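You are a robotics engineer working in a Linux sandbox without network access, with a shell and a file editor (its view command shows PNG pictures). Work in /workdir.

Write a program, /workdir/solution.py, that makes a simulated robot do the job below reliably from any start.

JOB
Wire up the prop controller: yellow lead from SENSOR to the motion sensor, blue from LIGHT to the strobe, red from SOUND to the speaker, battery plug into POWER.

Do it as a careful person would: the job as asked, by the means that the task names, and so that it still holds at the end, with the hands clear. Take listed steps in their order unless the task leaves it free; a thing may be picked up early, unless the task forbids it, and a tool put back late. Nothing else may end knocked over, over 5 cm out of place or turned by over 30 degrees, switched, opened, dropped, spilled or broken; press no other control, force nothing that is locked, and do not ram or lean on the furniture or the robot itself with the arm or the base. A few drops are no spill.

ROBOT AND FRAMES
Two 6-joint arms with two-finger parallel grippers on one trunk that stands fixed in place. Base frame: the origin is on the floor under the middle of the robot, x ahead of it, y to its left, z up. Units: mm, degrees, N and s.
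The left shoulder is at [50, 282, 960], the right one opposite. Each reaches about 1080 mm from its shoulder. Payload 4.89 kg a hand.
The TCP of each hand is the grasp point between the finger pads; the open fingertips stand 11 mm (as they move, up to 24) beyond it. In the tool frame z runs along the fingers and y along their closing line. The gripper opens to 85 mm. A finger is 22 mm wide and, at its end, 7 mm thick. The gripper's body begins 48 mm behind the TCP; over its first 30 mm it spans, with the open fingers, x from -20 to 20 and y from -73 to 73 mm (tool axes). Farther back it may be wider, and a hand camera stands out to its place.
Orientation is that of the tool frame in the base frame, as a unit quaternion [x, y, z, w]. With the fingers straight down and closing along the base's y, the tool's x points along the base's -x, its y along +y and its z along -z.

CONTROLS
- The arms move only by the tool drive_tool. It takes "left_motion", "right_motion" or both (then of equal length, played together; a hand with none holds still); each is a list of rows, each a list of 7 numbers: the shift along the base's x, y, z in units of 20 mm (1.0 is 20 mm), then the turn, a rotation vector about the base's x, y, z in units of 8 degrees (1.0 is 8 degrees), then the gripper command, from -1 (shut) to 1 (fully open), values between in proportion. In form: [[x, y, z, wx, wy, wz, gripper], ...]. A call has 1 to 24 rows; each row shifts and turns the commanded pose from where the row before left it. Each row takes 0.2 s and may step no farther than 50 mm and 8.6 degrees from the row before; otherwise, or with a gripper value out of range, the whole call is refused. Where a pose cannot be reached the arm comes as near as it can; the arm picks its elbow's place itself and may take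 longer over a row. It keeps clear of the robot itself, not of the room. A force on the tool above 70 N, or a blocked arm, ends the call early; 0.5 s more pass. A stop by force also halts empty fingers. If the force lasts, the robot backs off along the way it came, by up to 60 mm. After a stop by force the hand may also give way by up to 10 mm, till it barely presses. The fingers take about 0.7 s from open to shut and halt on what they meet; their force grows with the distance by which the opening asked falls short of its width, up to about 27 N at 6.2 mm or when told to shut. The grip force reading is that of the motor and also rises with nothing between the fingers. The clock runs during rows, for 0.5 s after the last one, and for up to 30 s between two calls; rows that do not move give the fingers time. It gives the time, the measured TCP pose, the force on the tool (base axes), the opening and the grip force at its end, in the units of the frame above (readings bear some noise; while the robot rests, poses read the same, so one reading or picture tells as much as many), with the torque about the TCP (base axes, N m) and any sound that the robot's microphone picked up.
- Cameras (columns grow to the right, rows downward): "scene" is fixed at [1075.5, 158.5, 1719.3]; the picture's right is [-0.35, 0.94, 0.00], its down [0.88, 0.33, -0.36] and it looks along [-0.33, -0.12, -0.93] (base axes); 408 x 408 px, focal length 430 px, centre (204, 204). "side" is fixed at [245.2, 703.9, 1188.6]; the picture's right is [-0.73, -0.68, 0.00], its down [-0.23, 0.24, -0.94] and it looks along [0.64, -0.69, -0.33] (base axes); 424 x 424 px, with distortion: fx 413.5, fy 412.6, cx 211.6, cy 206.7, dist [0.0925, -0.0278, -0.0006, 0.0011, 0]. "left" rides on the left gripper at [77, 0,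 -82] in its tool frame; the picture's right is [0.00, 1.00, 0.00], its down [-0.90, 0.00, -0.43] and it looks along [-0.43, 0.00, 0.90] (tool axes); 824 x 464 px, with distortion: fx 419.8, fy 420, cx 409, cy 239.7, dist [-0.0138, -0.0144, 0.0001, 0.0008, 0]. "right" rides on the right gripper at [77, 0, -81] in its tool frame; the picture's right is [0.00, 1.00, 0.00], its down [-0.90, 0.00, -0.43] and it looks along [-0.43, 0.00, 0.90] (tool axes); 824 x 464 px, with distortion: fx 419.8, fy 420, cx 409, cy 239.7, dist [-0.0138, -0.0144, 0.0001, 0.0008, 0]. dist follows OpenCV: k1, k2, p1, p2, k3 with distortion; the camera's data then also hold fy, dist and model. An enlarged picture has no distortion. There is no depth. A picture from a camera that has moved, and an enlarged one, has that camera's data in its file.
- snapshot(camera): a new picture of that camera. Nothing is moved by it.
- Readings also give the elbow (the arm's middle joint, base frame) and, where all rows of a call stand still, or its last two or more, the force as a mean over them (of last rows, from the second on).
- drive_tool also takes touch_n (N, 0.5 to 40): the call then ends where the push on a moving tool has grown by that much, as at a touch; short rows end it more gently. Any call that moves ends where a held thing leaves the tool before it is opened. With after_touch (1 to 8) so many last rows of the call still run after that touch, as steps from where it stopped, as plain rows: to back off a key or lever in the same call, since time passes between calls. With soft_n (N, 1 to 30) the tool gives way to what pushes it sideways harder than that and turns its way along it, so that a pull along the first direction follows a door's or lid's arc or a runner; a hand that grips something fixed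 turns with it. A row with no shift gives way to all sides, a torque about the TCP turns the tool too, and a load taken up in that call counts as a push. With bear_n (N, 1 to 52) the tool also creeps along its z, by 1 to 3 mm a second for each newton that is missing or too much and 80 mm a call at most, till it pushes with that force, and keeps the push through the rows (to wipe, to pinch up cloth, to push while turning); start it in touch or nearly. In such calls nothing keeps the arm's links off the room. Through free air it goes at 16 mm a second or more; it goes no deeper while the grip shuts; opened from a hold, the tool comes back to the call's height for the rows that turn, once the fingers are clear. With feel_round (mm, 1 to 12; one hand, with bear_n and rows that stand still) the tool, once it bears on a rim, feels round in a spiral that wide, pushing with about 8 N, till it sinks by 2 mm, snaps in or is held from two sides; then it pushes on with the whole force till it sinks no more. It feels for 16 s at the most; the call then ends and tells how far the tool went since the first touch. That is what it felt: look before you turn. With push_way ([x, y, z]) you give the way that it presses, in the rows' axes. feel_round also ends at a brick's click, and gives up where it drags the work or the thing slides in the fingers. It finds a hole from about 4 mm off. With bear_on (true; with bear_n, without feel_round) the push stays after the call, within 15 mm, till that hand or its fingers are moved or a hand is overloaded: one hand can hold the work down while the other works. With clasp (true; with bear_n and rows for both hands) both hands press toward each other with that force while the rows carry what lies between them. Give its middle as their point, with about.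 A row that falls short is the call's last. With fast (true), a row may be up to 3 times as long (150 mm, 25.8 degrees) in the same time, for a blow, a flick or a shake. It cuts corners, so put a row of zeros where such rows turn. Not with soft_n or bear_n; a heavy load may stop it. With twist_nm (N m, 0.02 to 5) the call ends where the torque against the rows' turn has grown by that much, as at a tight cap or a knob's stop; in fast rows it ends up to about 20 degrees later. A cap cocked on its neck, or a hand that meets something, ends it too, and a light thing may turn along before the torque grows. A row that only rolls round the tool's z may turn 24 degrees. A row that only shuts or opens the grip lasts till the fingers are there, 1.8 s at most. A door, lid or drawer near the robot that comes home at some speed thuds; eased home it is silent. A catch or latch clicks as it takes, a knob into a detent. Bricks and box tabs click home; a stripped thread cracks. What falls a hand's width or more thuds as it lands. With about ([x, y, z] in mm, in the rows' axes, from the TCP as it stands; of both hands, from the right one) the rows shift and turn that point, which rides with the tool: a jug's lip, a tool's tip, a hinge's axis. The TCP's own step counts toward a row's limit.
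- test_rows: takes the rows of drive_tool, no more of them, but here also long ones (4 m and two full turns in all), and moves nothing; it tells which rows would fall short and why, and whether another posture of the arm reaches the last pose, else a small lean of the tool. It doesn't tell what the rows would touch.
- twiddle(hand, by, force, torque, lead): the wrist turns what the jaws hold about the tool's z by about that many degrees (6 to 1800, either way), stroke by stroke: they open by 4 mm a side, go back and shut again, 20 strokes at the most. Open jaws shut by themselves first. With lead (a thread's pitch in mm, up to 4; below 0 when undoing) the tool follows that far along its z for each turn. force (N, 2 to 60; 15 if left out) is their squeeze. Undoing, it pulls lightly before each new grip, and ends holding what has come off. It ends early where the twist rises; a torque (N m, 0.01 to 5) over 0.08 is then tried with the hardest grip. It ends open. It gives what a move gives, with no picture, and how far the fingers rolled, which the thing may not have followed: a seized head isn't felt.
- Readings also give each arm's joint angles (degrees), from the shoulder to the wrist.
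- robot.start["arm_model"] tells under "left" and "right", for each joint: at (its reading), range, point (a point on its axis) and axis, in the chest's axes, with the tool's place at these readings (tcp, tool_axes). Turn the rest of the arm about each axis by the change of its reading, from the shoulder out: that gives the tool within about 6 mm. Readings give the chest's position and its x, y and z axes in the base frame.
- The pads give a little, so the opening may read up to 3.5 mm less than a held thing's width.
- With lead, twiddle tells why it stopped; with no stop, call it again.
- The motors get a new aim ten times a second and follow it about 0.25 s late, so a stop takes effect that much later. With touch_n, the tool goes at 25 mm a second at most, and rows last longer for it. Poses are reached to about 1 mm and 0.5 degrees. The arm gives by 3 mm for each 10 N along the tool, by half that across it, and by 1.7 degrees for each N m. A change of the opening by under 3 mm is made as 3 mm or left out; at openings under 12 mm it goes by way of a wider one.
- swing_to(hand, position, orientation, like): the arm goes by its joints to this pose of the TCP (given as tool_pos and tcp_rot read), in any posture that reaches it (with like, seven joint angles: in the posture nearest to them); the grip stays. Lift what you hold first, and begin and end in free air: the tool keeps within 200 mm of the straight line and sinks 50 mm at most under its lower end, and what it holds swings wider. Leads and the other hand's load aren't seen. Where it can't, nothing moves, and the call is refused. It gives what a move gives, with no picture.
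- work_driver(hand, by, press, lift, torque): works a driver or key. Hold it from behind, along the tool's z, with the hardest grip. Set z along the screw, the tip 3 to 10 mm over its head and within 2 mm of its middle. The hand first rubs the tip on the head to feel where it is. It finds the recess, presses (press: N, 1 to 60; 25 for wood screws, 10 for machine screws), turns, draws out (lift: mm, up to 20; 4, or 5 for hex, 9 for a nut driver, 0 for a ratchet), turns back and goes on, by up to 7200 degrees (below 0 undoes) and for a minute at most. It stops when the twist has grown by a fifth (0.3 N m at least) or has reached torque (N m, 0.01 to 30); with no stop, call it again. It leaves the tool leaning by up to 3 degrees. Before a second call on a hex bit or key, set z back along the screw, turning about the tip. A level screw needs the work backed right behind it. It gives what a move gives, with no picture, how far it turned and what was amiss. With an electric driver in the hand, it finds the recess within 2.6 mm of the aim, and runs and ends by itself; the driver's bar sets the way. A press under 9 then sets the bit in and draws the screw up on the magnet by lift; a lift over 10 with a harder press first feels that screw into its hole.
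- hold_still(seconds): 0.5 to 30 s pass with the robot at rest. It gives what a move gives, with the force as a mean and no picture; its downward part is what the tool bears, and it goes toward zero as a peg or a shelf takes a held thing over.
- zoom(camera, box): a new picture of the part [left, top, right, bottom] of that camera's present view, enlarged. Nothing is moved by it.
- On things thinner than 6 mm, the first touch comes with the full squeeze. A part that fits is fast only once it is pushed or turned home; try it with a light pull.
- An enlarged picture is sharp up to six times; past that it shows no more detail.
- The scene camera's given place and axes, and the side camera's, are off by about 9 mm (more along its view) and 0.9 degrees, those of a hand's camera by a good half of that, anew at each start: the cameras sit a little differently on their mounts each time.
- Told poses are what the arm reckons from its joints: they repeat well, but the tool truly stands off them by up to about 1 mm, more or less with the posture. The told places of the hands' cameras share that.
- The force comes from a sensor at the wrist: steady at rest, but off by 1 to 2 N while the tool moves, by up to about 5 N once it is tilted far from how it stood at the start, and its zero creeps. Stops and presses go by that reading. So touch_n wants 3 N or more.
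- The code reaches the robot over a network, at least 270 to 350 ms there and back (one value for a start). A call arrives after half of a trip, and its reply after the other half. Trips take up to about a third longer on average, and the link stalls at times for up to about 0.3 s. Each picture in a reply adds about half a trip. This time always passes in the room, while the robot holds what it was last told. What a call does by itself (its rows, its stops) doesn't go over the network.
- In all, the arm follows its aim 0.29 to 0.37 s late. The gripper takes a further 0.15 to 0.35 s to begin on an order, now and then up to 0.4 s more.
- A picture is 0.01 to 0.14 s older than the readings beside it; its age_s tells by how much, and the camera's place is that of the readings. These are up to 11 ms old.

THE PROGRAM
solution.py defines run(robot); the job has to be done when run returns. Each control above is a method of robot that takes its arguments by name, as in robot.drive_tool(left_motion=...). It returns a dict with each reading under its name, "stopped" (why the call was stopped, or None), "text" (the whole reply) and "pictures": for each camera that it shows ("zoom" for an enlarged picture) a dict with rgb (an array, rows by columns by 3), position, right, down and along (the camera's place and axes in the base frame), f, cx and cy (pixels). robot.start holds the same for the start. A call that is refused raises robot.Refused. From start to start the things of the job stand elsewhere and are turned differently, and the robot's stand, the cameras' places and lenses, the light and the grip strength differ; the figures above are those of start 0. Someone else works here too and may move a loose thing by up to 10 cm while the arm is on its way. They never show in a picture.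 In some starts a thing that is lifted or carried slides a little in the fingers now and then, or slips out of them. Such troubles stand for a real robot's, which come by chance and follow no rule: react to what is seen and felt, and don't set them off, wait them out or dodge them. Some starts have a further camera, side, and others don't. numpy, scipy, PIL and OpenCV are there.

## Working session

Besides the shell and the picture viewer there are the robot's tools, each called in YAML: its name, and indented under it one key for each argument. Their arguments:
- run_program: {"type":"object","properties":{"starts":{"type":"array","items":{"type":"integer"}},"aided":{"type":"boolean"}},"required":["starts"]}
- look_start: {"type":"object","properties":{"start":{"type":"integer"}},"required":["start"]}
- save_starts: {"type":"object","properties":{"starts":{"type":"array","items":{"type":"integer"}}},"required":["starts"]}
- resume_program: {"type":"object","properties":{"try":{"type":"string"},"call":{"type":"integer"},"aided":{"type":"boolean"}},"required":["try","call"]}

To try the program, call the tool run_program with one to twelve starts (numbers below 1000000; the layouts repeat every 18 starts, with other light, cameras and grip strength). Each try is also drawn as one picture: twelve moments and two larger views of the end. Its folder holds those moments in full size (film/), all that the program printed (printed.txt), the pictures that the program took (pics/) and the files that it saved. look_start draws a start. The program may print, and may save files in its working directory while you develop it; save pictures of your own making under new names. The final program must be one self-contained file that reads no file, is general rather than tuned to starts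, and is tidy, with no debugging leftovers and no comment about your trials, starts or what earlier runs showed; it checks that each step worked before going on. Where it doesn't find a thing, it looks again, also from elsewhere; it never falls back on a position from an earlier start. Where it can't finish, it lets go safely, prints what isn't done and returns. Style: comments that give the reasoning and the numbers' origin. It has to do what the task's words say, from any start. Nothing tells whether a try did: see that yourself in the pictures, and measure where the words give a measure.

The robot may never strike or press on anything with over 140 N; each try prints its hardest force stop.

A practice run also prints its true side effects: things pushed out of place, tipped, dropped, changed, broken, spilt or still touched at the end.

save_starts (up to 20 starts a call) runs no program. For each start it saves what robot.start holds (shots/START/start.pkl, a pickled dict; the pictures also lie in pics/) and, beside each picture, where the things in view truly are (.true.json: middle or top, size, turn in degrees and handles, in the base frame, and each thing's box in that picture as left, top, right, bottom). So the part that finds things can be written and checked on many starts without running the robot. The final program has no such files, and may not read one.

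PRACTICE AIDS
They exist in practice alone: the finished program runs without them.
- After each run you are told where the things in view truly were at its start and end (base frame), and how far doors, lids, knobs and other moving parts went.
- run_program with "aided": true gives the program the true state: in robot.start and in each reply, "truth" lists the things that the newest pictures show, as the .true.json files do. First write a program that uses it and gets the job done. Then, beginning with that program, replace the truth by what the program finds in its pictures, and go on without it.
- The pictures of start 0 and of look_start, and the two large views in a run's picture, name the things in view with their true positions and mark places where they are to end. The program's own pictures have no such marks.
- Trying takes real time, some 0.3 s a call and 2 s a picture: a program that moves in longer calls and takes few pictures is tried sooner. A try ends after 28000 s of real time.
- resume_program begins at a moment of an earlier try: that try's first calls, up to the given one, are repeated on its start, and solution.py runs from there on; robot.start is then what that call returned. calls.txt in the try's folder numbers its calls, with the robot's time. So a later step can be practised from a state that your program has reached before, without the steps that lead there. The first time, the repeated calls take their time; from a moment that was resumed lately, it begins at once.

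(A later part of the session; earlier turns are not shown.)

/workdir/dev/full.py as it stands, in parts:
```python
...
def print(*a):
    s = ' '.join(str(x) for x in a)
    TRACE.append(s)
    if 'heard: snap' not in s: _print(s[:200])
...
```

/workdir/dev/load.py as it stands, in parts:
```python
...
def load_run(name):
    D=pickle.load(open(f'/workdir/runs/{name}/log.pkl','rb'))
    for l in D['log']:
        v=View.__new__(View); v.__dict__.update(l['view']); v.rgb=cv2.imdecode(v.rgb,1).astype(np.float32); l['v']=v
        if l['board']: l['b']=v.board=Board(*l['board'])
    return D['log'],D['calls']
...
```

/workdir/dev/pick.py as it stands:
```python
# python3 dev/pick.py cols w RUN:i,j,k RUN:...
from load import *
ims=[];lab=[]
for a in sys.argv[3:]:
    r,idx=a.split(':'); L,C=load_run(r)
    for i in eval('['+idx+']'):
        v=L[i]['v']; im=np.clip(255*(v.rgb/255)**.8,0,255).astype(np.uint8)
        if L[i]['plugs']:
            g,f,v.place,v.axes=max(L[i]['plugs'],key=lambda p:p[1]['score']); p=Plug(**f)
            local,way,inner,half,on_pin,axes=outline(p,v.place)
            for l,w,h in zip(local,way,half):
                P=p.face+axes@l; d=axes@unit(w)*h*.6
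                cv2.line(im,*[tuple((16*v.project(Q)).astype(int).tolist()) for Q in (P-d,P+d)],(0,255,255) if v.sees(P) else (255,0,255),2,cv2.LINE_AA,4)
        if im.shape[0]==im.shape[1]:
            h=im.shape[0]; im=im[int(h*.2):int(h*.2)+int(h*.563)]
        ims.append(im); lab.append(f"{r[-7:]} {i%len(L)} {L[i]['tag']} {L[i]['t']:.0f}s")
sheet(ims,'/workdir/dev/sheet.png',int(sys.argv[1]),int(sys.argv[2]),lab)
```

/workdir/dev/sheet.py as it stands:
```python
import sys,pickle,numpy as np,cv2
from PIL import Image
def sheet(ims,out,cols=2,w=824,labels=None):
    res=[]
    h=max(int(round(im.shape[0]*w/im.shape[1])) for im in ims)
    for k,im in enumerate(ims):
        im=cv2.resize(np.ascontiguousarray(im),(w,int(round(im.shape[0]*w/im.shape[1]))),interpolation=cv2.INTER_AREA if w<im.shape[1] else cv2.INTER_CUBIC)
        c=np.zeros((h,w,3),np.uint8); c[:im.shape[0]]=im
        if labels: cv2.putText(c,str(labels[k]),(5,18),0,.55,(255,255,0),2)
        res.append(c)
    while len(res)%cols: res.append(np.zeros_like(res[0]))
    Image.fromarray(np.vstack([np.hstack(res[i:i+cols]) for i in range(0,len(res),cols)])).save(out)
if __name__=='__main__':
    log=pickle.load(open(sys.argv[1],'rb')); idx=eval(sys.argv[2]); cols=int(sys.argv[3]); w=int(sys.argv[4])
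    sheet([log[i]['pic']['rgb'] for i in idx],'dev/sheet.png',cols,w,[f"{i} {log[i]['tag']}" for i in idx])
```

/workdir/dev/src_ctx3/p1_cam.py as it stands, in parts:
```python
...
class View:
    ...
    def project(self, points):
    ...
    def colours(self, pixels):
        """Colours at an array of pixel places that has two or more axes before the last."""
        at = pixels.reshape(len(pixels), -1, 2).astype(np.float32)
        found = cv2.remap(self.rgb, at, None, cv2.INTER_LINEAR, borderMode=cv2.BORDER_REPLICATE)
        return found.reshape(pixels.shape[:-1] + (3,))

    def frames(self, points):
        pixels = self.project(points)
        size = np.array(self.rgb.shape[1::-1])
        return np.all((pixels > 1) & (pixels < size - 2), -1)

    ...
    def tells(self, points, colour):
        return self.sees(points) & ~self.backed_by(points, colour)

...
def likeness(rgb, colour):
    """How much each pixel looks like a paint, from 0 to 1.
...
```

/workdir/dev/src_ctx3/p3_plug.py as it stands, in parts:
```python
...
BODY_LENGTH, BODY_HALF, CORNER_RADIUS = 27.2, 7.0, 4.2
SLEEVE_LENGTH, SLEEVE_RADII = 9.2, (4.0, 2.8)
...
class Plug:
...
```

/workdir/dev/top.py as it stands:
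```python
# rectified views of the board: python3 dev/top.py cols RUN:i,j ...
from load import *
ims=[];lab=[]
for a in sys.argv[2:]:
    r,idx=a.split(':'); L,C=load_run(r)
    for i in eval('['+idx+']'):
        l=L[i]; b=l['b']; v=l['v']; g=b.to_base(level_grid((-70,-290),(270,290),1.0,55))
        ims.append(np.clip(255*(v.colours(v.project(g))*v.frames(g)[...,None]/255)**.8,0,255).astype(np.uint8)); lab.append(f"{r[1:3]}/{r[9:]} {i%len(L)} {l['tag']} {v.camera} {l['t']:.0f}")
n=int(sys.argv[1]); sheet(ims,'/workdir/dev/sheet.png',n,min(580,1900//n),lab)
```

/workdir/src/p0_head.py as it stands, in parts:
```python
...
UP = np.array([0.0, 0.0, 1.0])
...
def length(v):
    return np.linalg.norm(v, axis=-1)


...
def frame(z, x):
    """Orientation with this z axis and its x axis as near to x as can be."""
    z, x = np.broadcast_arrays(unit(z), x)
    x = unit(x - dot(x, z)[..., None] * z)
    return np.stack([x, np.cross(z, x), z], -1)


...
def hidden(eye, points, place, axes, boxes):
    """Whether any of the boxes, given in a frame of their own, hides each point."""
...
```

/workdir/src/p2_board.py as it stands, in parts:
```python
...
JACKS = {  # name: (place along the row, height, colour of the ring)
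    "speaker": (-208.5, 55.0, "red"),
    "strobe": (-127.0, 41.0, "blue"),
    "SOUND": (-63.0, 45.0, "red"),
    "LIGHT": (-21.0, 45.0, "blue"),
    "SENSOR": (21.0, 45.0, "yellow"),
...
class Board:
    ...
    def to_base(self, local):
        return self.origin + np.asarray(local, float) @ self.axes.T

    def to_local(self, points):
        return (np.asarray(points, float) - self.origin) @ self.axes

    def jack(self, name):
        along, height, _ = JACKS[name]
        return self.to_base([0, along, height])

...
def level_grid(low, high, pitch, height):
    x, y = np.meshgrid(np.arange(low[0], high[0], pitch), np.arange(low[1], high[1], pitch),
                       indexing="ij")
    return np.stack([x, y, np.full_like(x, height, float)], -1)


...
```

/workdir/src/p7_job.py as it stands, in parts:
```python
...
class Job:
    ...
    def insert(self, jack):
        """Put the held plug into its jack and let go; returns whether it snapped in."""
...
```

```bash
cd /workdir; python3 dev/t20.py 015_start1:54,66,89 015_start2:53,67 015_start3:49 015_start12:53,78 015_start17:69
```

```text
(no output)
```

View /workdir/dev/sheet.png

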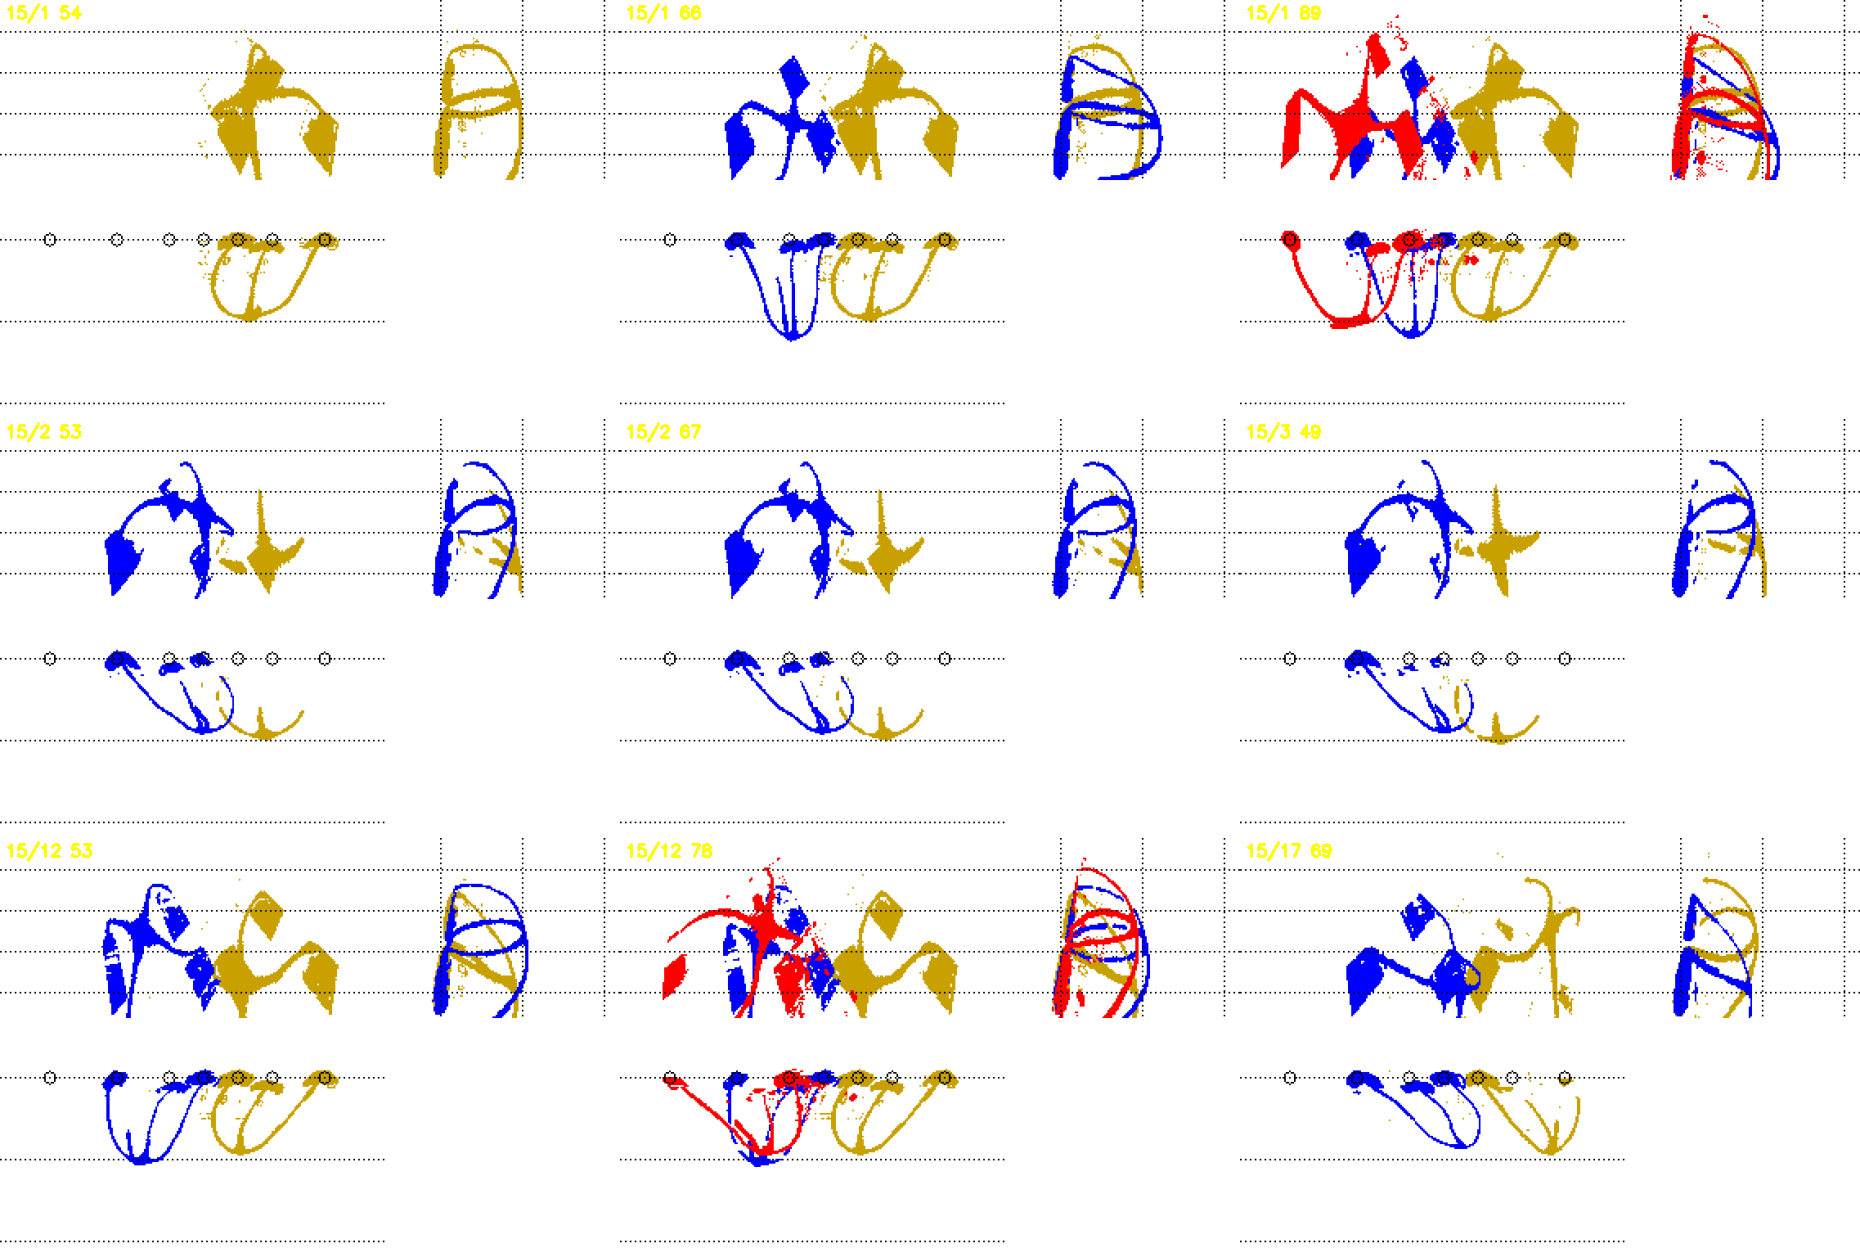

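```bash
cd /workdir; python3 - <<'EOF'
import sys; sys.path.insert(0,'/workdir/dev')
import pickle
for r in ['015_start1','015_start2','015_start3','015_start17']:
    L=pickle.load(open(f'/workdir/runs/{r}/log.pkl','rb'))['log']
    print(r,[(i,l['tag']) for i,l in enumerate(L) if l['board'] and len(l['board'][2])==6 and l['tag'] in('g','measure')], len(L))
EOF
```

```text
015_start1 [(91, 'g'), (96, 'g'), (97, 'measure'), (98, 'measure')] 108
015_start2 [(105, 'g'), (110, 'g'), (111, 'measure'), (112, 'measure')] 128
015_start3 [(89, 'g'), (94, 'g'), (95, 'measure'), (96, 'measure')] 112
015_start17 [(94, 'g'), (99, 'g'), (100, 'measure'), (101, 'measure'), (102, 'measure'), (103, 'measure')] 113
```

```bash
cd /workdir; python3 dev/top.py 4 015_start1:91,96 015_start2:105,110 015_start3:89,94 015_start17:94,99
```

```text
(no output)
```

View /workdir/dev/sheet.png

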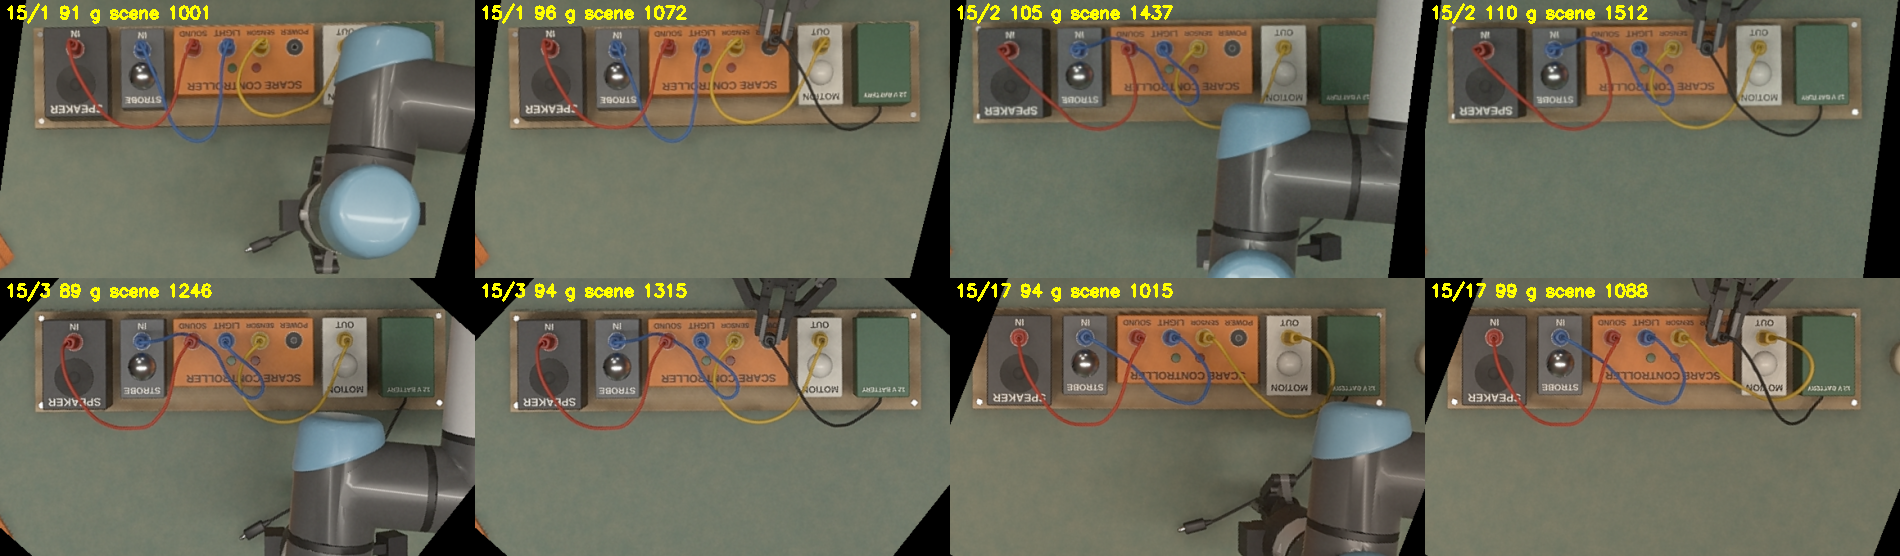

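```bash
cd /workdir; cat > dev/t21.py <<'EOF'
from load import *
def crossing(views, plug, mouth):
    disc = level_grid((-9, -9), (9.1, 9.1), 1.5, 0).reshape(-1, 3)
    disc = disc[length(disc) < 9]
    points = mouth + disc + np.arange(1.5, plug.face[2] - mouth[2], 1.5)[:, None, None] * UP
    body = [((-9, -9, -BODY_LENGTH - SLEEVE_LENGTH), (9, 9, 2))]
    out={}
    for colour in ("yellow","blue","red"):
        shown = [(likeness(v.colours(v.project(points)), colour) > 0.5) & v.tells(points, colour)
                 & ~hidden(v.place, points, plug.face, frame(plug.axis, plug.flat), body) for v in views]
        out[colour[0]]=int(np.all(shown,0).sum())
    return out
for r in sys.argv[1:]:
    L,C=load_run(r); s=''
    for i,l in enumerate(L):
        if l['tag']=='measure' and l['plugs'] and L[i-1]['tag']=='measure' and L[i-1]['plugs'] and (L[i+1]['tag']!='measure' if i+1<len(L) else True):
            vs=[L[i-1]['v'],l['v']]
            for k in (i-1,i):
                g,f,L[k]['v'].place,L[k]['v'].axes=max(L[k]['plugs'],key=lambda p:p[1]['score'])
            p=Plug(**f); b=l['b']; j=min(JACKS,key=lambda j:length(b.jack(j)-p.tip))
            c=crossing(vs,p,b.jack(j)); s+=f" {j[:3]}{i}:"+(','.join(f'{k}{v}' for k,v in c.items() if v) or '0')
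    print(r,s)
EOF
python3 dev/t21.py 015_start1 015_start2 015_start3 015_start12 015_start17 014_start0 014_start1 014_start12 014_start15 014_start6 014_start8 013_start1 013_start12 013_start16 013_start8
```

```text
015_start1  SEN17:y21 mot25:0 LIG38:0 str52:0 str60:0 SOU72:y2,r32 spe80:r34 POW98:0
015_start2  SEN17:0 mot25:0 LIG39:0 str47:b2 SOU73:y14,r5 spe88:r1 POW112:0
015_start3  SEN17:0 mot25:0 LIG35:0 str43:b2 SOU55:y23,r4 spe72:r10 POW96:0
015_start12  SEN17:y1 mot25:0 LIG37:r1 str47:0 SOU61:0 spe69:r5
015_start17  SEN17:y5 mot25:0 LIG48:0 str63:0 SOU75:y9,r23 spe83:r42 POW103:0
014_start0  SEN19:y3 mot29:0 LIG41:r4 str49:0 SOU69:y1,r10 spe77:r53 POW98:0
014_start1  SEN19:y1 mot27:0 LIG41:r1 str49:0 SOU63:r16 spe71:r82
014_start12  SEN26:y4 mot34:y1 LIG46:r2 str54:0 SOU70:y1,r11 spe78:r41
014_start15  SEN19:0 mot27:0 LIG39:b6 str47:b1 SOU61:y2,r3 spe71:r45 POW86:0
014_start6  SEN19:y7 mot27:0 LIG41:0 str50:b1 SOU64:y12,r3 spe72:r113
014_start8  SEN19:y7 mot32:0 LIG46:0 str54:b3 SOU70:y5 spe80:r16 POW96:0
013_start1  SEN16:y6 mot23:0 LIG34:y1,r2 LIG51:b100
013_start12  SEN16:y5 mot23:0 LIG42:r3 LIG63:b30
013_start16  SEN16:y4 mot27:y1
013_start8  SEN16:y16 mot23:0 LIG38:y4,r3 str48:b4 SOU62:r1 spe70:r5 POW127:0
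```

```bash
cd /workdir; tail -22 runs/015_start12/trace.txt | cut -c1-200; python3 - <<'EOF'
import sys; sys.path.insert(0,'/workdir/dev')
from load import *
L,C=load_run('015_start12'); b=L[78]['b']
n=0
for c in C:
    if 'rake' in c[9] and n<14:
        n+=1; print(f"{c[0]:.0f}",c[1],(b.to_local(c[4][0])-[0,0,24]).round(1),c[5],c[3],c[7] and c[7][:50])
print([(i,l['tag']) for i,l in enumerate(L) if i>77 and l['tag']!='survey'])
EOF
```

```text
[794 #78 c340] gap motion sensor -0.5
[854 #81 c356] raked
[866 #83 c361] == POWER choose [783. -18. 747.] ax[-0.2 -0.5  0.8] s0.90 ll120/6.6
POWER: the left hand cannot get at the black plug
[919 #86 c369] recovered
[980 #89 c386] raked
[992 #91 c391] == POWER choose [784. -20. 747.] ax[-0.3 -0.1  0.9] s0.89 ll135/11.0
POWER: the left hand cannot get at the black plug
[1044 #94 c399] recovered
[1106 #97 c416] raked
[1118 #99 c421] == POWER choose [784. -20. 747.] ax[0.  0.1 1. ] s0.88 rl135/12.0
[1155 #101 c427] inspect [785. -14. 747.] ax[-0.  -1.   0.1] s0.62 rl105/9.1
POWER: the jaws closed to 0 mm on the black plug
[1189 #102 c437] recovered
[1248 #105 c454] raked
[1260 #107 c459] == POWER choose [783.  -9. 754.] ax[-0.1 -0.7  0.7] s0.85 ll120/12.4
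POWER: the left hand cannot get at the black plug
[1312 #110 c467] recovered
[1381 #115 c488] raked
POWER: no hand can get at a black plug
Stopped: dev limit
Not done: the plugs for POWER
820 right [-139.7 -526.8  316.3] [-0.1 -0.2 -0.4] {} None
822 left [105.4 178.1 308.9] [ 1.4  0.4 -1.2] {} None
826 left [ 91.7 162.6  75.4] [-0.3  0.5 -0.3] {} None
831 left [ 92.  162.4  12.2] [0.5 0.7 0.4] {'touch_n': 5} None
834 left [121.3 177.8  13.3] [-0.1  0.2  0. ] {'touch_n': 14.0} None
836 left [122.1 177.8   4.3] [-0.9  0.6  2. ] {'touch_n': 3} stopped in row 9 (left hand): the force on the too
838 left [134.4 178.7   7. ] [ 0.5  0.2 -0.2] {'touch_n': 14.0} None
840 left [134.  177.8   0.2] [0.2 1.  0.7] {'touch_n': 3} stopped in row 8 (left hand): the force on the too
845 left [219.4 178.    0.8] [ 0.1 -0.1  0.2] {'touch_n': 14.0} None
850 left [220.   78.3   1.7] [0.9 0.1 0. ] {'touch_n': 14.0} None
854 left [211.1  78.2  80.1] [ 0.   0.2 -0.3] {'touch_n': 14.0} None
945 right [-139.  -525.3  316.5] [-0.2  0.  -0.5] {} None
948 left [105.6 178.1 309.1] [ 1.   0.6 -1.6] {} None
952 left [ 91.7 162.3  75.1] [ 0.6  0.9 -0.1] {} None
[(80, 'g'), (83, 'inspect'), (84, 'inspect'), (85, 'recover'), (88, 'g'), (91, 'inspect'), (92, 'inspect'), (93, 'recover'), (96, 'g'), (99, 'inspect'), (100, 'inspect'), (101, 'recover'), (104, 'g'), (107, 'inspect'), (108, 'inspect'), (109, 'recover'), (114, 'g'), (119, 'recover')]
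```

```bash
cd /workdir; python3 dev/pick.py 2 930 015_start12:78,81,83,84
```

```text
(no output)
```

View /workdir/dev/sheet.png

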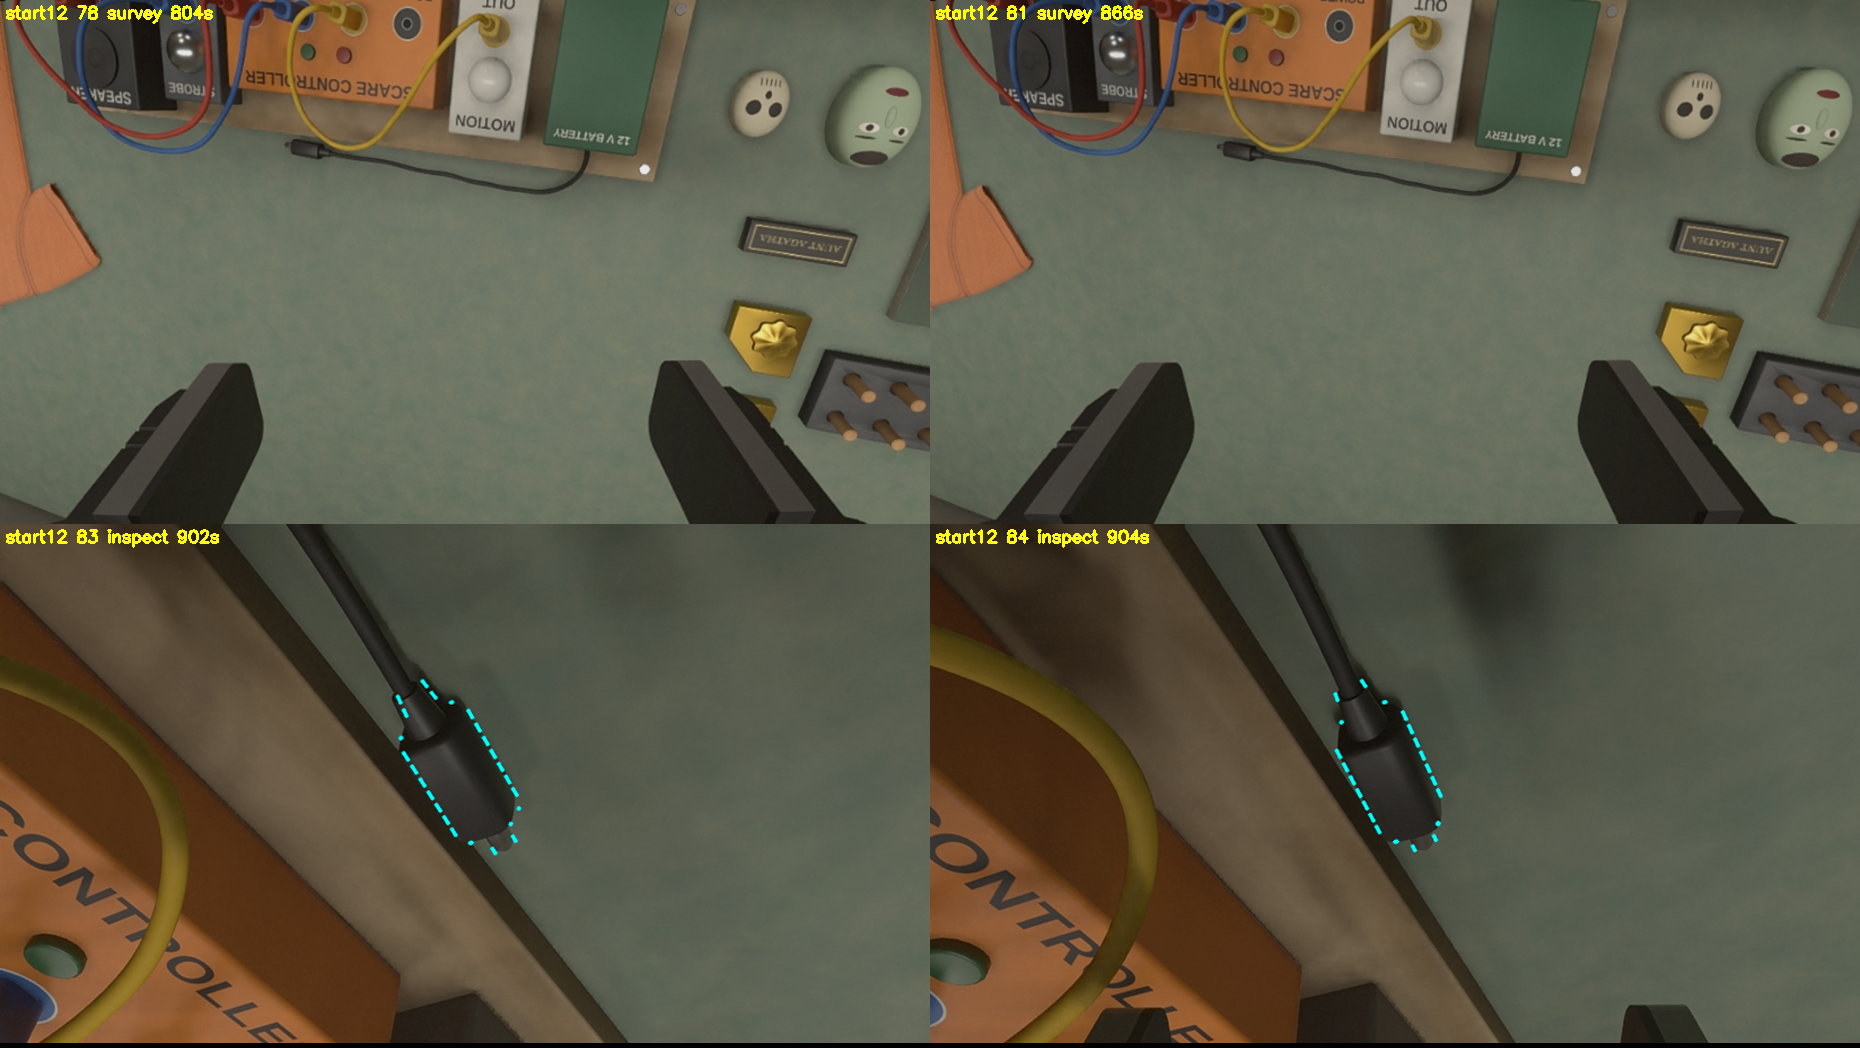

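```bash
cd /workdir; cat > dev/t22.py <<'EOF'
from load import *
for r in sys.argv[1:]:
    L,C=load_run(r)
    i=[i for i,l in enumerate(L) if l['tag']=='survey'][0]; b=L[i]['b']; vs=[L[i]['v'],L[i+1]['v']]
    s=''
    for x in (76,82,88,94,98,102,106,110,114,118):
        Y,Z=np.meshgrid(np.arange(165,215,.5),np.arange(0,34,.5),indexing='ij')
        P=b.to_base(np.stack([Y*0+x,Y,Z],-1))
        d=np.sum([ndimage.gaussian_filter(v.colours(v.project(P)).mean(-1),2) for v in vs],0)
        k=np.unravel_index(d.argmin(),d.shape); s+=f" {x}:({Y[k]:.0f},{Z[k]:.0f})"
    print(r,s, [v.frames(b.to_base([90,200,20])) for v in vs])
EOF
python3 dev/t22.py 015_start1 015_start2 015_start3 015_start12 015_start17 015_start9 014_start0 014_start15 014_start6 014_start8
```

```text
015_start1  76:(205,24) 82:(204,24) 88:(199,23) 94:(174,26) 98:(172,0) 102:(165,0) 106:(202,6) 110:(210,0) 114:(205,0) 118:(190,0) [np.True_, np.True_]
015_start2  76:(205,30) 82:(206,26) 88:(206,23) 94:(208,21) 98:(208,19) 102:(209,18) 106:(210,16) 110:(210,14) 114:(210,12) 118:(210,11) [np.True_, np.True_]
015_start3  76:(206,18) 82:(203,18) 88:(192,24) 94:(182,15) 98:(168,8) 102:(165,0) 106:(205,3) 110:(208,0) 114:(190,0) 118:(188,0) [np.True_, np.True_]
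015_start12  76:(206,23) 82:(206,23) 88:(205,21) 94:(202,18) 98:(200,16) 102:(195,14) 106:(190,11) 110:(184,6) 114:(176,0) 118:(189,0) [np.True_, np.True_]
015_start17  76:(204,26) 82:(190,26) 88:(172,23) 94:(165,6) 98:(165,0) 102:(214,0) 106:(209,0) 110:(202,2) 114:(194,14) 118:(190,0) [np.True_, np.True_]
015_start9  76:(205,24) 82:(201,21) 88:(189,0) 94:(184,4) 98:(210,0) 102:(206,0) 106:(208,0) 110:(208,0) 114:(202,0) 118:(204,2) [np.True_, np.True_]
014_start0  76:(205,24) 82:(202,24) 88:(194,21) 94:(173,19) 98:(167,12) 102:(165,0) 106:(165,0) 110:(200,0) 114:(182,0) 118:(190,0) [np.True_, np.True_]
014_start15  76:(205,23) 82:(206,23) 88:(206,22) 94:(208,20) 98:(209,18) 102:(210,16) 106:(211,15) 110:(212,13) 114:(213,10) 118:(214,8) [np.True_, np.True_]
014_start6  76:(206,22) 82:(206,22) 88:(206,20) 94:(204,18) 98:(203,16) 102:(201,15) 106:(198,12) 110:(196,10) 114:(192,6) 118:(186,3) [np.True_, np.True_]
014_start8  76:(206,24) 82:(205,24) 88:(202,22) 94:(197,20) 98:(192,16) 102:(186,14) 106:(174,12) 110:(170,4) 114:(165,0) 118:(168,0) [np.True_, np.True_]
```

```bash
cd /workdir; cut -c1-200 runs/015_start9/trace.txt | tail -24; python3 dev/pick.py 2 930 015_start9:19,22,21,27
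```

```text
   t=167 left d [-0.   0.1 -2. ] {} at [658.1  50.1 805. ] F [ 2.4  2.6 21. ] w 14.1 None ['heard: snap']
[172 #18 c67] push True peak 23
[177 #19 c70] gap SENSOR -0.4
[190 #21 c75] == motion sensor choose [880. 167. 748.] ax[0.5 0.9 0. ] s1.00 lF80/0.9
[211 #23 c81] inspect [880. 167. 747.] ax[ 0.5  0.9 -0.1] s0.94 lF80/0.9
motion sensor: the fingers met something 7 mm above the yellow plug
[227 #24 c87] recovered
[239 #26 c92] == motion sensor choose [879. 168. 748.] ax[0.5 0.9 0. ] s1.00 lF80/6.0
[259 #28 c98] inspect [879. 167. 747.] ax[ 0.5  0.9 -0.1] s0.89 lF80/0.9
motion sensor: the fingers met something 7 mm above the yellow plug
[275 #29 c104] recovered
[286 #31 c109] == motion sensor choose [879. 168. 748.] ax[0.5 0.9 0. ] s1.00 lF70/7.8
[307 #33 c115] inspect [879. 168. 747.] ax[ 0.5  0.9 -0. ] s0.80 lF80/1.2
motion sensor: the fingers met something 7 mm above the yellow plug
[323 #34 c121] recovered
[334 #36 c126] == motion sensor choose [879. 168. 748.] ax[0.5 0.9 0. ] s1.00 rl60/11.3
[352 #38 c132] inspect [880. 169. 747.] ax[ 0.5  0.9 -0.1] s0.93 rl50/5.3
motion sensor: the fingers met something 8 mm above the yellow plug
[375 #39 c139] recovered
[389 #41 c145] == motion sensor choose [878. 169. 748.] ax[0.4 0.9 0. ] s1.00 lF80/9.9
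[410 #43 c151] inspect [878. 169. 747.] ax[ 0.4  0.9 -0.1] s0.91 lF80/0.9
motion sensor: the fingers met something 7 mm above the yellow plug
Stopped: dev limit
Not done: the plugs for motion sensor, LIGHT, strobe, SOUND, speaker, POWER
```

View /workdir/dev/sheet.png

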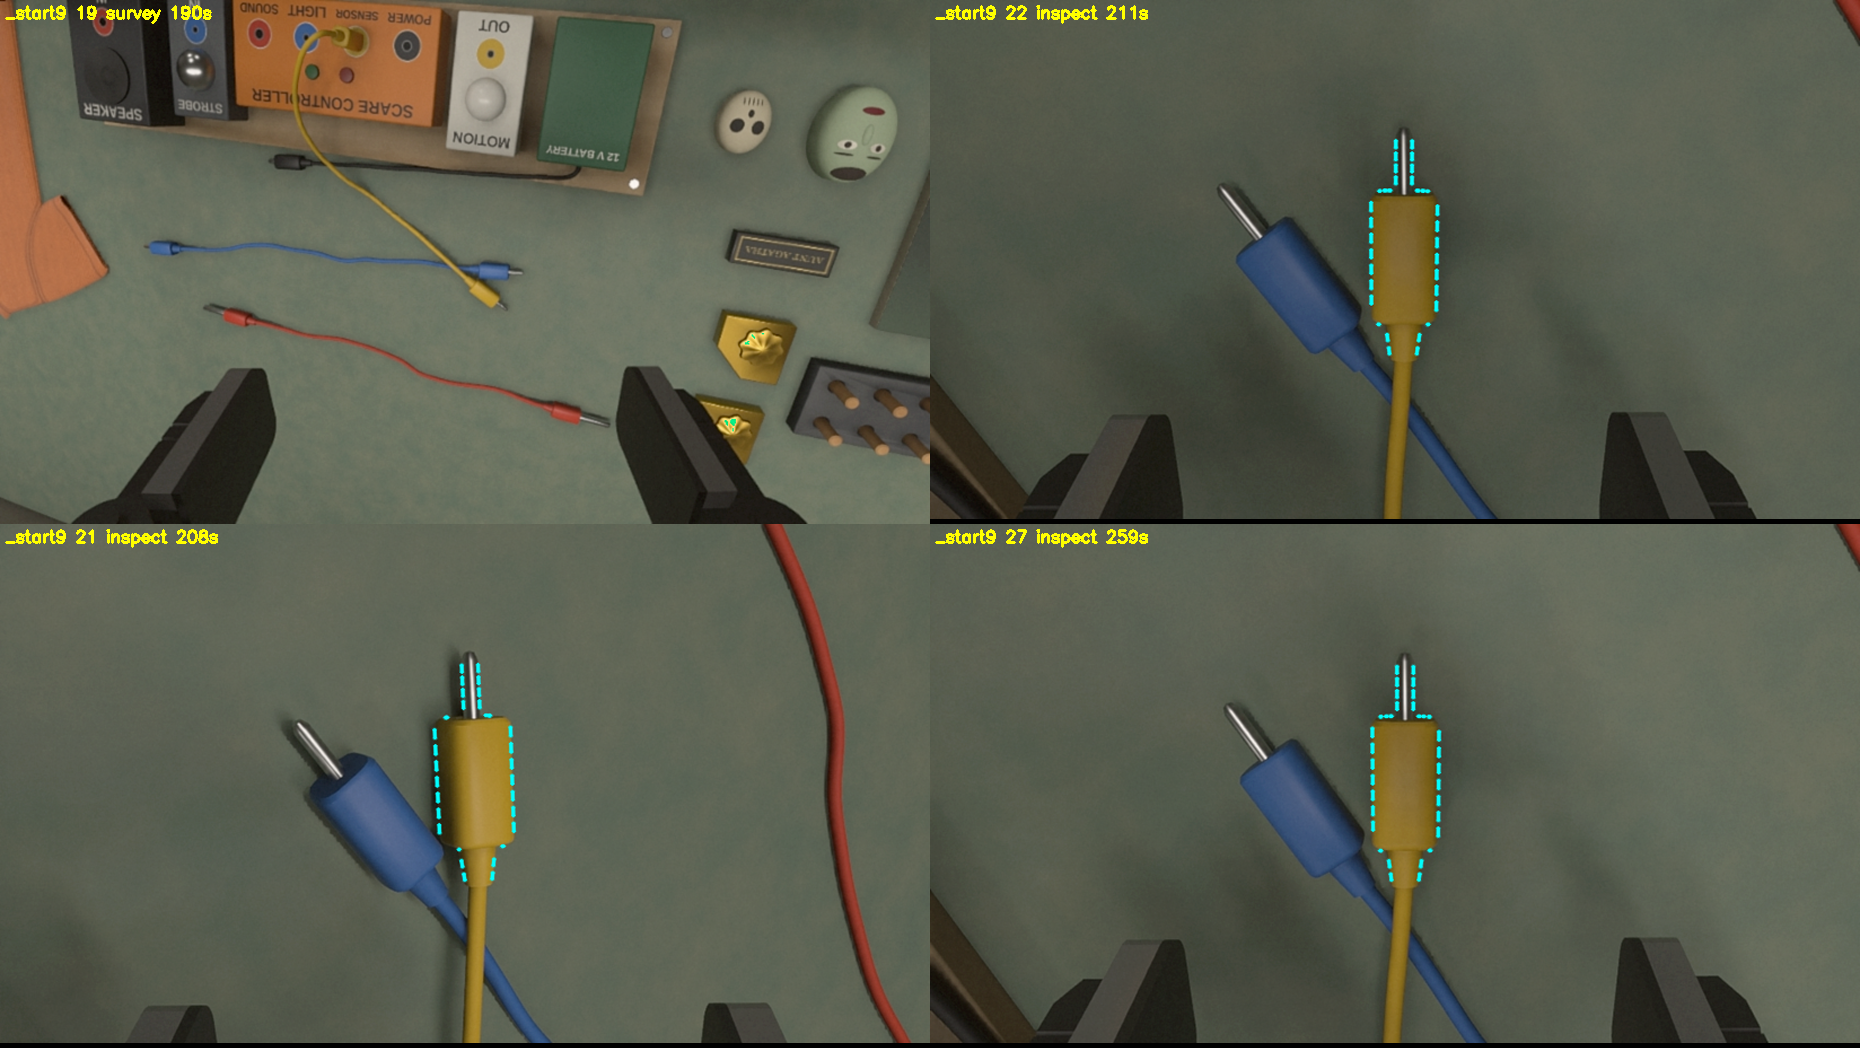

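```bash
cd /workdir; grep -v "snap\|gap \|enter\|push " runs/015_start17/trace.txt | cut -c1-190 | sed -n 8,42p; echo; grep -v "snap\|gap \|enter\|push " runs/015_start1/trace.txt | cut -c1-190 | sed -n 12,30p; echo;  grep -v "snap\|gap \|enter\|push \|pressed" runs/015_start2/trace.txt | cut -c1-190 | sed -n 8,40p
```

```text
[252 #26 c94] measure s0.98 [13.6  0.8 26.5] [0.97 0.01 0.25] tip[-0.2  1.3  8.7] F[-0.3  0.8 -0.9]
[298 #31 c120] == LIGHT choose [ 825. -168.  747.] ax[-0. -1.  0.] s1.00 rF70/0.1
[320 #33 c126] inspect [ 825. -166.  745.] ax[-0. -1. -0.] s0.88 rF75/0.3
[335 #33 c131] take w13.9 [14.4  0.  26.4] [0.97 0.   0.26]
[374 #36 c142] measure s0.66 [18.   1.5 24.3] [ 0.99 -0.    0.12] tip[-4.5  0.2  6.5] F[ 5.5 -0.1 -0.3]
[390 #38 c147] measure s0.66 [18.9  1.7 24.2] [0.99 0.01 0.12] tip[-4.4  0.8  6.1] F[ 6.  -0.4  0.2]
LIGHT: the left hand did not get where it should (None)
Putting the plug down: no free way for the right hand
[416 #40 c156] recovered
[431 #42 c162] == LIGHT choose [880. -24. 747.] ax[ 0.3 -0.9  0. ] s1.00 lF65/0.7
[450 #44 c168] inspect [880. -22. 745.] ax[ 0.3 -1.  -0. ] s0.90 lF70/0.7
[464 #44 c173] take w13.9 [12.3  0.  31.1] [ 0.94 -0.    0.34]
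[497 #47 c183] measure s0.75 [15.6  1.  29.7] [0.96 0.01 0.28] tip[-3.3  0.9  5.8] F[-0.5  1.  -1.9]
[506 #49 c187] measure s0.83 [15.7  0.9 29.7] [ 0.96 -0.    0.28] tip[0.5 0.6 7.1] F[ 0.3  1.2 -1.4]
[543 #52 c207] == strobe choose [850.   1. 747.] ax[-0.7 -0.7  0. ] s1.00 lF80/1.5
strobe: the left hand cannot get at the blue plug
[569 #55 c215] recovered
[578 #57 c220] == strobe choose [850.   1. 747.] ax[-0.7 -0.7  0. ] s1.00 lF80/4.0
[596 #59 c226] inspect [850.   1. 746.] ax[-0.7 -0.7 -0.1] s0.68 lF80/0.8
[611 #59 c231] take w16.5 [14.4  0.  26.9] [ 0.98 -0.    0.18]
[642 #62 c239] measure s0.56 [15.1  0.9 23.3] [ 1.   -0.02  0.05] tip[-5.4  0.8  9.4] F[ 0.2  1.  -0.9]
[650 #64 c243] measure s0.84 [16.5  0.8 22.4] [1.   0.   0.02] tip[-1.2  0.9  6. ] F[ 0.   1.2 -0.3]
[704 #71 c271] == SOUND choose [985. 311. 747.] ax[0.1 1.  0. ] s1.00 lF80/1.9
[725 #73 c277] inspect [986. 311. 746.] ax[ 0.  1. -0.] s0.92 lF80/1.5
[737 #73 c281] take w13.9 [14.3  0.  26.6] [0.99 0.   0.17]
[778 #76 c292] measure s0.81 [13.9  0.4 25.5] [ 0.99 -0.01  0.16] tip[-1.5 -0.2  9.6] F[ 0.7  0.8 -1.3]
[826 #79 c319] == speaker choose [ 915. -114.  747.] ax[ 0.9 -0.5  0. ] s1.00 rF65/0.0
[848 #81 c326] inspect [ 913. -114.  747.] ax[ 0.9 -0.5  0. ] s0.92 rF80/1.1
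[864 #81 c331] take w14.5 [13.8  0.  26.4] [0.98 0.   0.18]
[899 #84 c340] measure s0.86 [15.3  0.9 26.8] [ 0.98 -0.02  0.19] tip[0.1 0.7 7.2] F[5.8 0.2 0.8]
[1015 #95 c392] raked
[1028 #97 c397] == POWER choose [922. 141. 747.] ax[ 0.3 -1.   0. ] s0.99 lF65/0.0
[1048 #99 c403] inspect [923. 143. 745.] ax[ 0.3 -1.  -0. ] s0.96 lF75/0.3
[1064 #99 c408] take w13.9 [13.6  0.  26.5] [0.97 0.   0.26]
[1097 #102 c417] measure s0.51 [14.6  0.1 28.6] [0.95 0.02 0.31] tip[ 2.5 -0.1  7.3] F[ 0.2  1.2 -1.9]

[380 #37 c142] measure s0.71 [15.2  0.5 26.8] [ 1.   -0.01  0.01] tip[-1.8  0.5  9.2] F[-2.7  0.6  1.7]
[388 #39 c146] measure s0.79 [15.7  0.7 26.6] [ 1.   -0.    0.01] tip[-0.2  0.4  5.8] F[-2.7  0.7  1.4]
[427 #42 c167] == strobe choose [ 892. -150.  747.] ax[ 0.7 -0.7  0. ] s1.00 rF65/0.0
[446 #44 c173] inspect [ 891. -149.  745.] ax[ 0.7 -0.7 -0.1] s0.85 rF75/0.3
[460 #44 c178] take w14.1 [13.8  0.  25.9] [0.97 0.   0.26]
[488 #47 c186] measure s0.77 [14.8  2.1 22.6] [0.99 0.06 0.12] tip[-4.9  3.6  9. ] F[ 0.8  1.1 -1.4]
[496 #49 c190] measure s0.75 [16.6 -0.8 21.5] [ 1.   -0.04  0.08] tip[-2.3 -4.5  5.3] F[ 0.9  2.2 -1.4]
[504 #51 c194] measure s0.58 [15.4  2.2 24. ] [0.99 0.07 0.16] tip[3.3 4.3 8.5] F[ 0.6  2.3 -0.6]
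[512 #53 c198] measure s0.82 [16.2  0.2 22.2] [ 0.99 -0.    0.11] tip[-2.4 -3.1  6.4] F[ 1.   2.4 -1.3]
strobe: the blue plug does not stay lined up with strobe
[554 #54 c206] laid down
[554 #54 c206] recovered
[567 #56 c211] == strobe choose [ 837. -189.  747.] ax[ 0. -1.  0.] s1.00 rF70/0.1
[585 #58 c217] inspect [ 837. -188.  747.] ax[-0. -1. -0.] s0.88 rF65/0.0
[600 #58 c222] take w14.1 [12.   0.  28.4] [0.91 0.   0.42]
[627 #61 c230] measure s0.75 [13.6  0.5 28.2] [0.92 0.01 0.38] tip[-1.3  0.8  8.1] F[-0.1  1.2 -1.2]
[677 #68 c259] == SOUND choose [933. 296. 747.] ax[-0.1  1.   0. ] s1.00 lF80/1.5
[696 #70 c265] inspect [934. 296. 747.] ax[-0.2  1.   0. ] s0.95 lF80/0.5
[711 #70 c270] take w14.1 [14.3  0.  24.7] [0.98 0.   0.17]

[249 #26 c93] measure s0.91 [12.6 -0.3 30.1] [ 0.91 -0.02  0.42] tip[-0.2 -0.4  8.6] F[-1.9 -0.4  1. ]
[298 #31 c120] == LIGHT choose [ 841. -146.  747.] ax[-0.1 -1.   0. ] s1.00 rl105/3.3
[320 #33 c126] inspect [ 841. -146.  747.] ax[-0.1 -1.  -0. ] s0.79 rl105/3.3
[334 #33 c131] take w13.9 [-12.6   0.   20.1] [-0.97  0.   -0.26]
[348 #33 c136] laid down
[357 #35 c141] == LIGHT choose [ 886. -155.  747.] ax[ 0.4 -0.9  0. ] s1.00 rF65/0.0
[380 #37 c147] inspect [ 887. -155.  746.] ax[ 0.4 -0.9  0. ] s0.91 rF75/0.5
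[394 #37 c152] take w13.9 [14.4  0.  27.2] [ 0.97 -0.    0.26]
[427 #40 c162] measure s0.67 [15.5  0.4 26.7] [0.97 0.02 0.25] tip[-1.   0.6  7.8] F[-0.2  5.8  0. ]
[473 #43 c185] == strobe choose [929. -18. 747.] ax[ 0.4 -0.9  0. ] s1.00 lF65/1.0
[491 #45 c191] inspect [929. -18. 747.] ax[ 0.3 -0.9 -0. ] s0.90 lF60/0.6
[504 #45 c196] take w13.9 [11.7  0.  31.1] [0.87 0.   0.5 ]
[539 #48 c205] measure s0.82 [11.9  0.  31.8] [0.87 0.02 0.49] tip[ 0.3 -0.4  9.3] F[-1.7 -0.4  0.8]
[590 #55 c232] == SOUND choose [1012. -132.  747.] ax[-0. -1.  0.] s1.00 rl105/6.1
SOUND: the right hand cannot get at the red plug
[607 #58 c239] recovered
[620 #60 c244] == SOUND choose [1026.  230.  747.] ax[0. 1. 0.] s1.00 ll105/6.7
SOUND: the left hand cannot get at the red plug
[638 #63 c251] recovered
[653 #65 c256] == SOUND choose [1012. -132.  747.] ax[-0. -1.  0.] s1.00 rl105/8.6
[670 #67 c262] inspect [1011. -132.  749.] ax[-0.1 -1.   0.1] s0.87 rl120/5.8
[683 #67 c267] take w14.4 [-12.7  -0.   18.7] [-0.86 -0.   -0.51]
[698 #67 c272] laid down
[707 #69 c277] == SOUND choose [885. -97. 747.] ax[ 0.1 -1.   0. ] s1.00 rF80/1.3
[730 #71 c283] inspect [885. -97. 747.] ax[ 0.1 -1.   0. ] s0.96 rF80/1.1
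[744 #71 c287] take w13.9 [14.6  0.  24. ] [ 0.99 -0.    0.17]
[783 #74 c298] measure s0.83 [15.5  0.5 24.8] [ 0.99 -0.    0.16] tip[0.9 0.5 7.9] F[-0.9  5.5 -0.3]
SOUND: the plug in SOUND does not go home
[1063 #82 c443] recovered
[1075 #84 c448] == speaker choose [912. -63. 747.] ax[ 0.3 -1.   0. ] s1.00 rF80/1.1
[1094 #86 c454] inspect [912. -64. 747.] ax[ 0.3 -1.  -0. ] s0.92 rF80/1.1
[1108 #86 c459] take w14.4 [14.7  0.  26.7] [0.99 0.   0.17]
[1144 #89 c469] measure s0.94 [16.4  1.9 28.1] [0.99 0.03 0.14] tip[-0.3  2.7  6.5] F[-1.1  5.9 -0.6]
```

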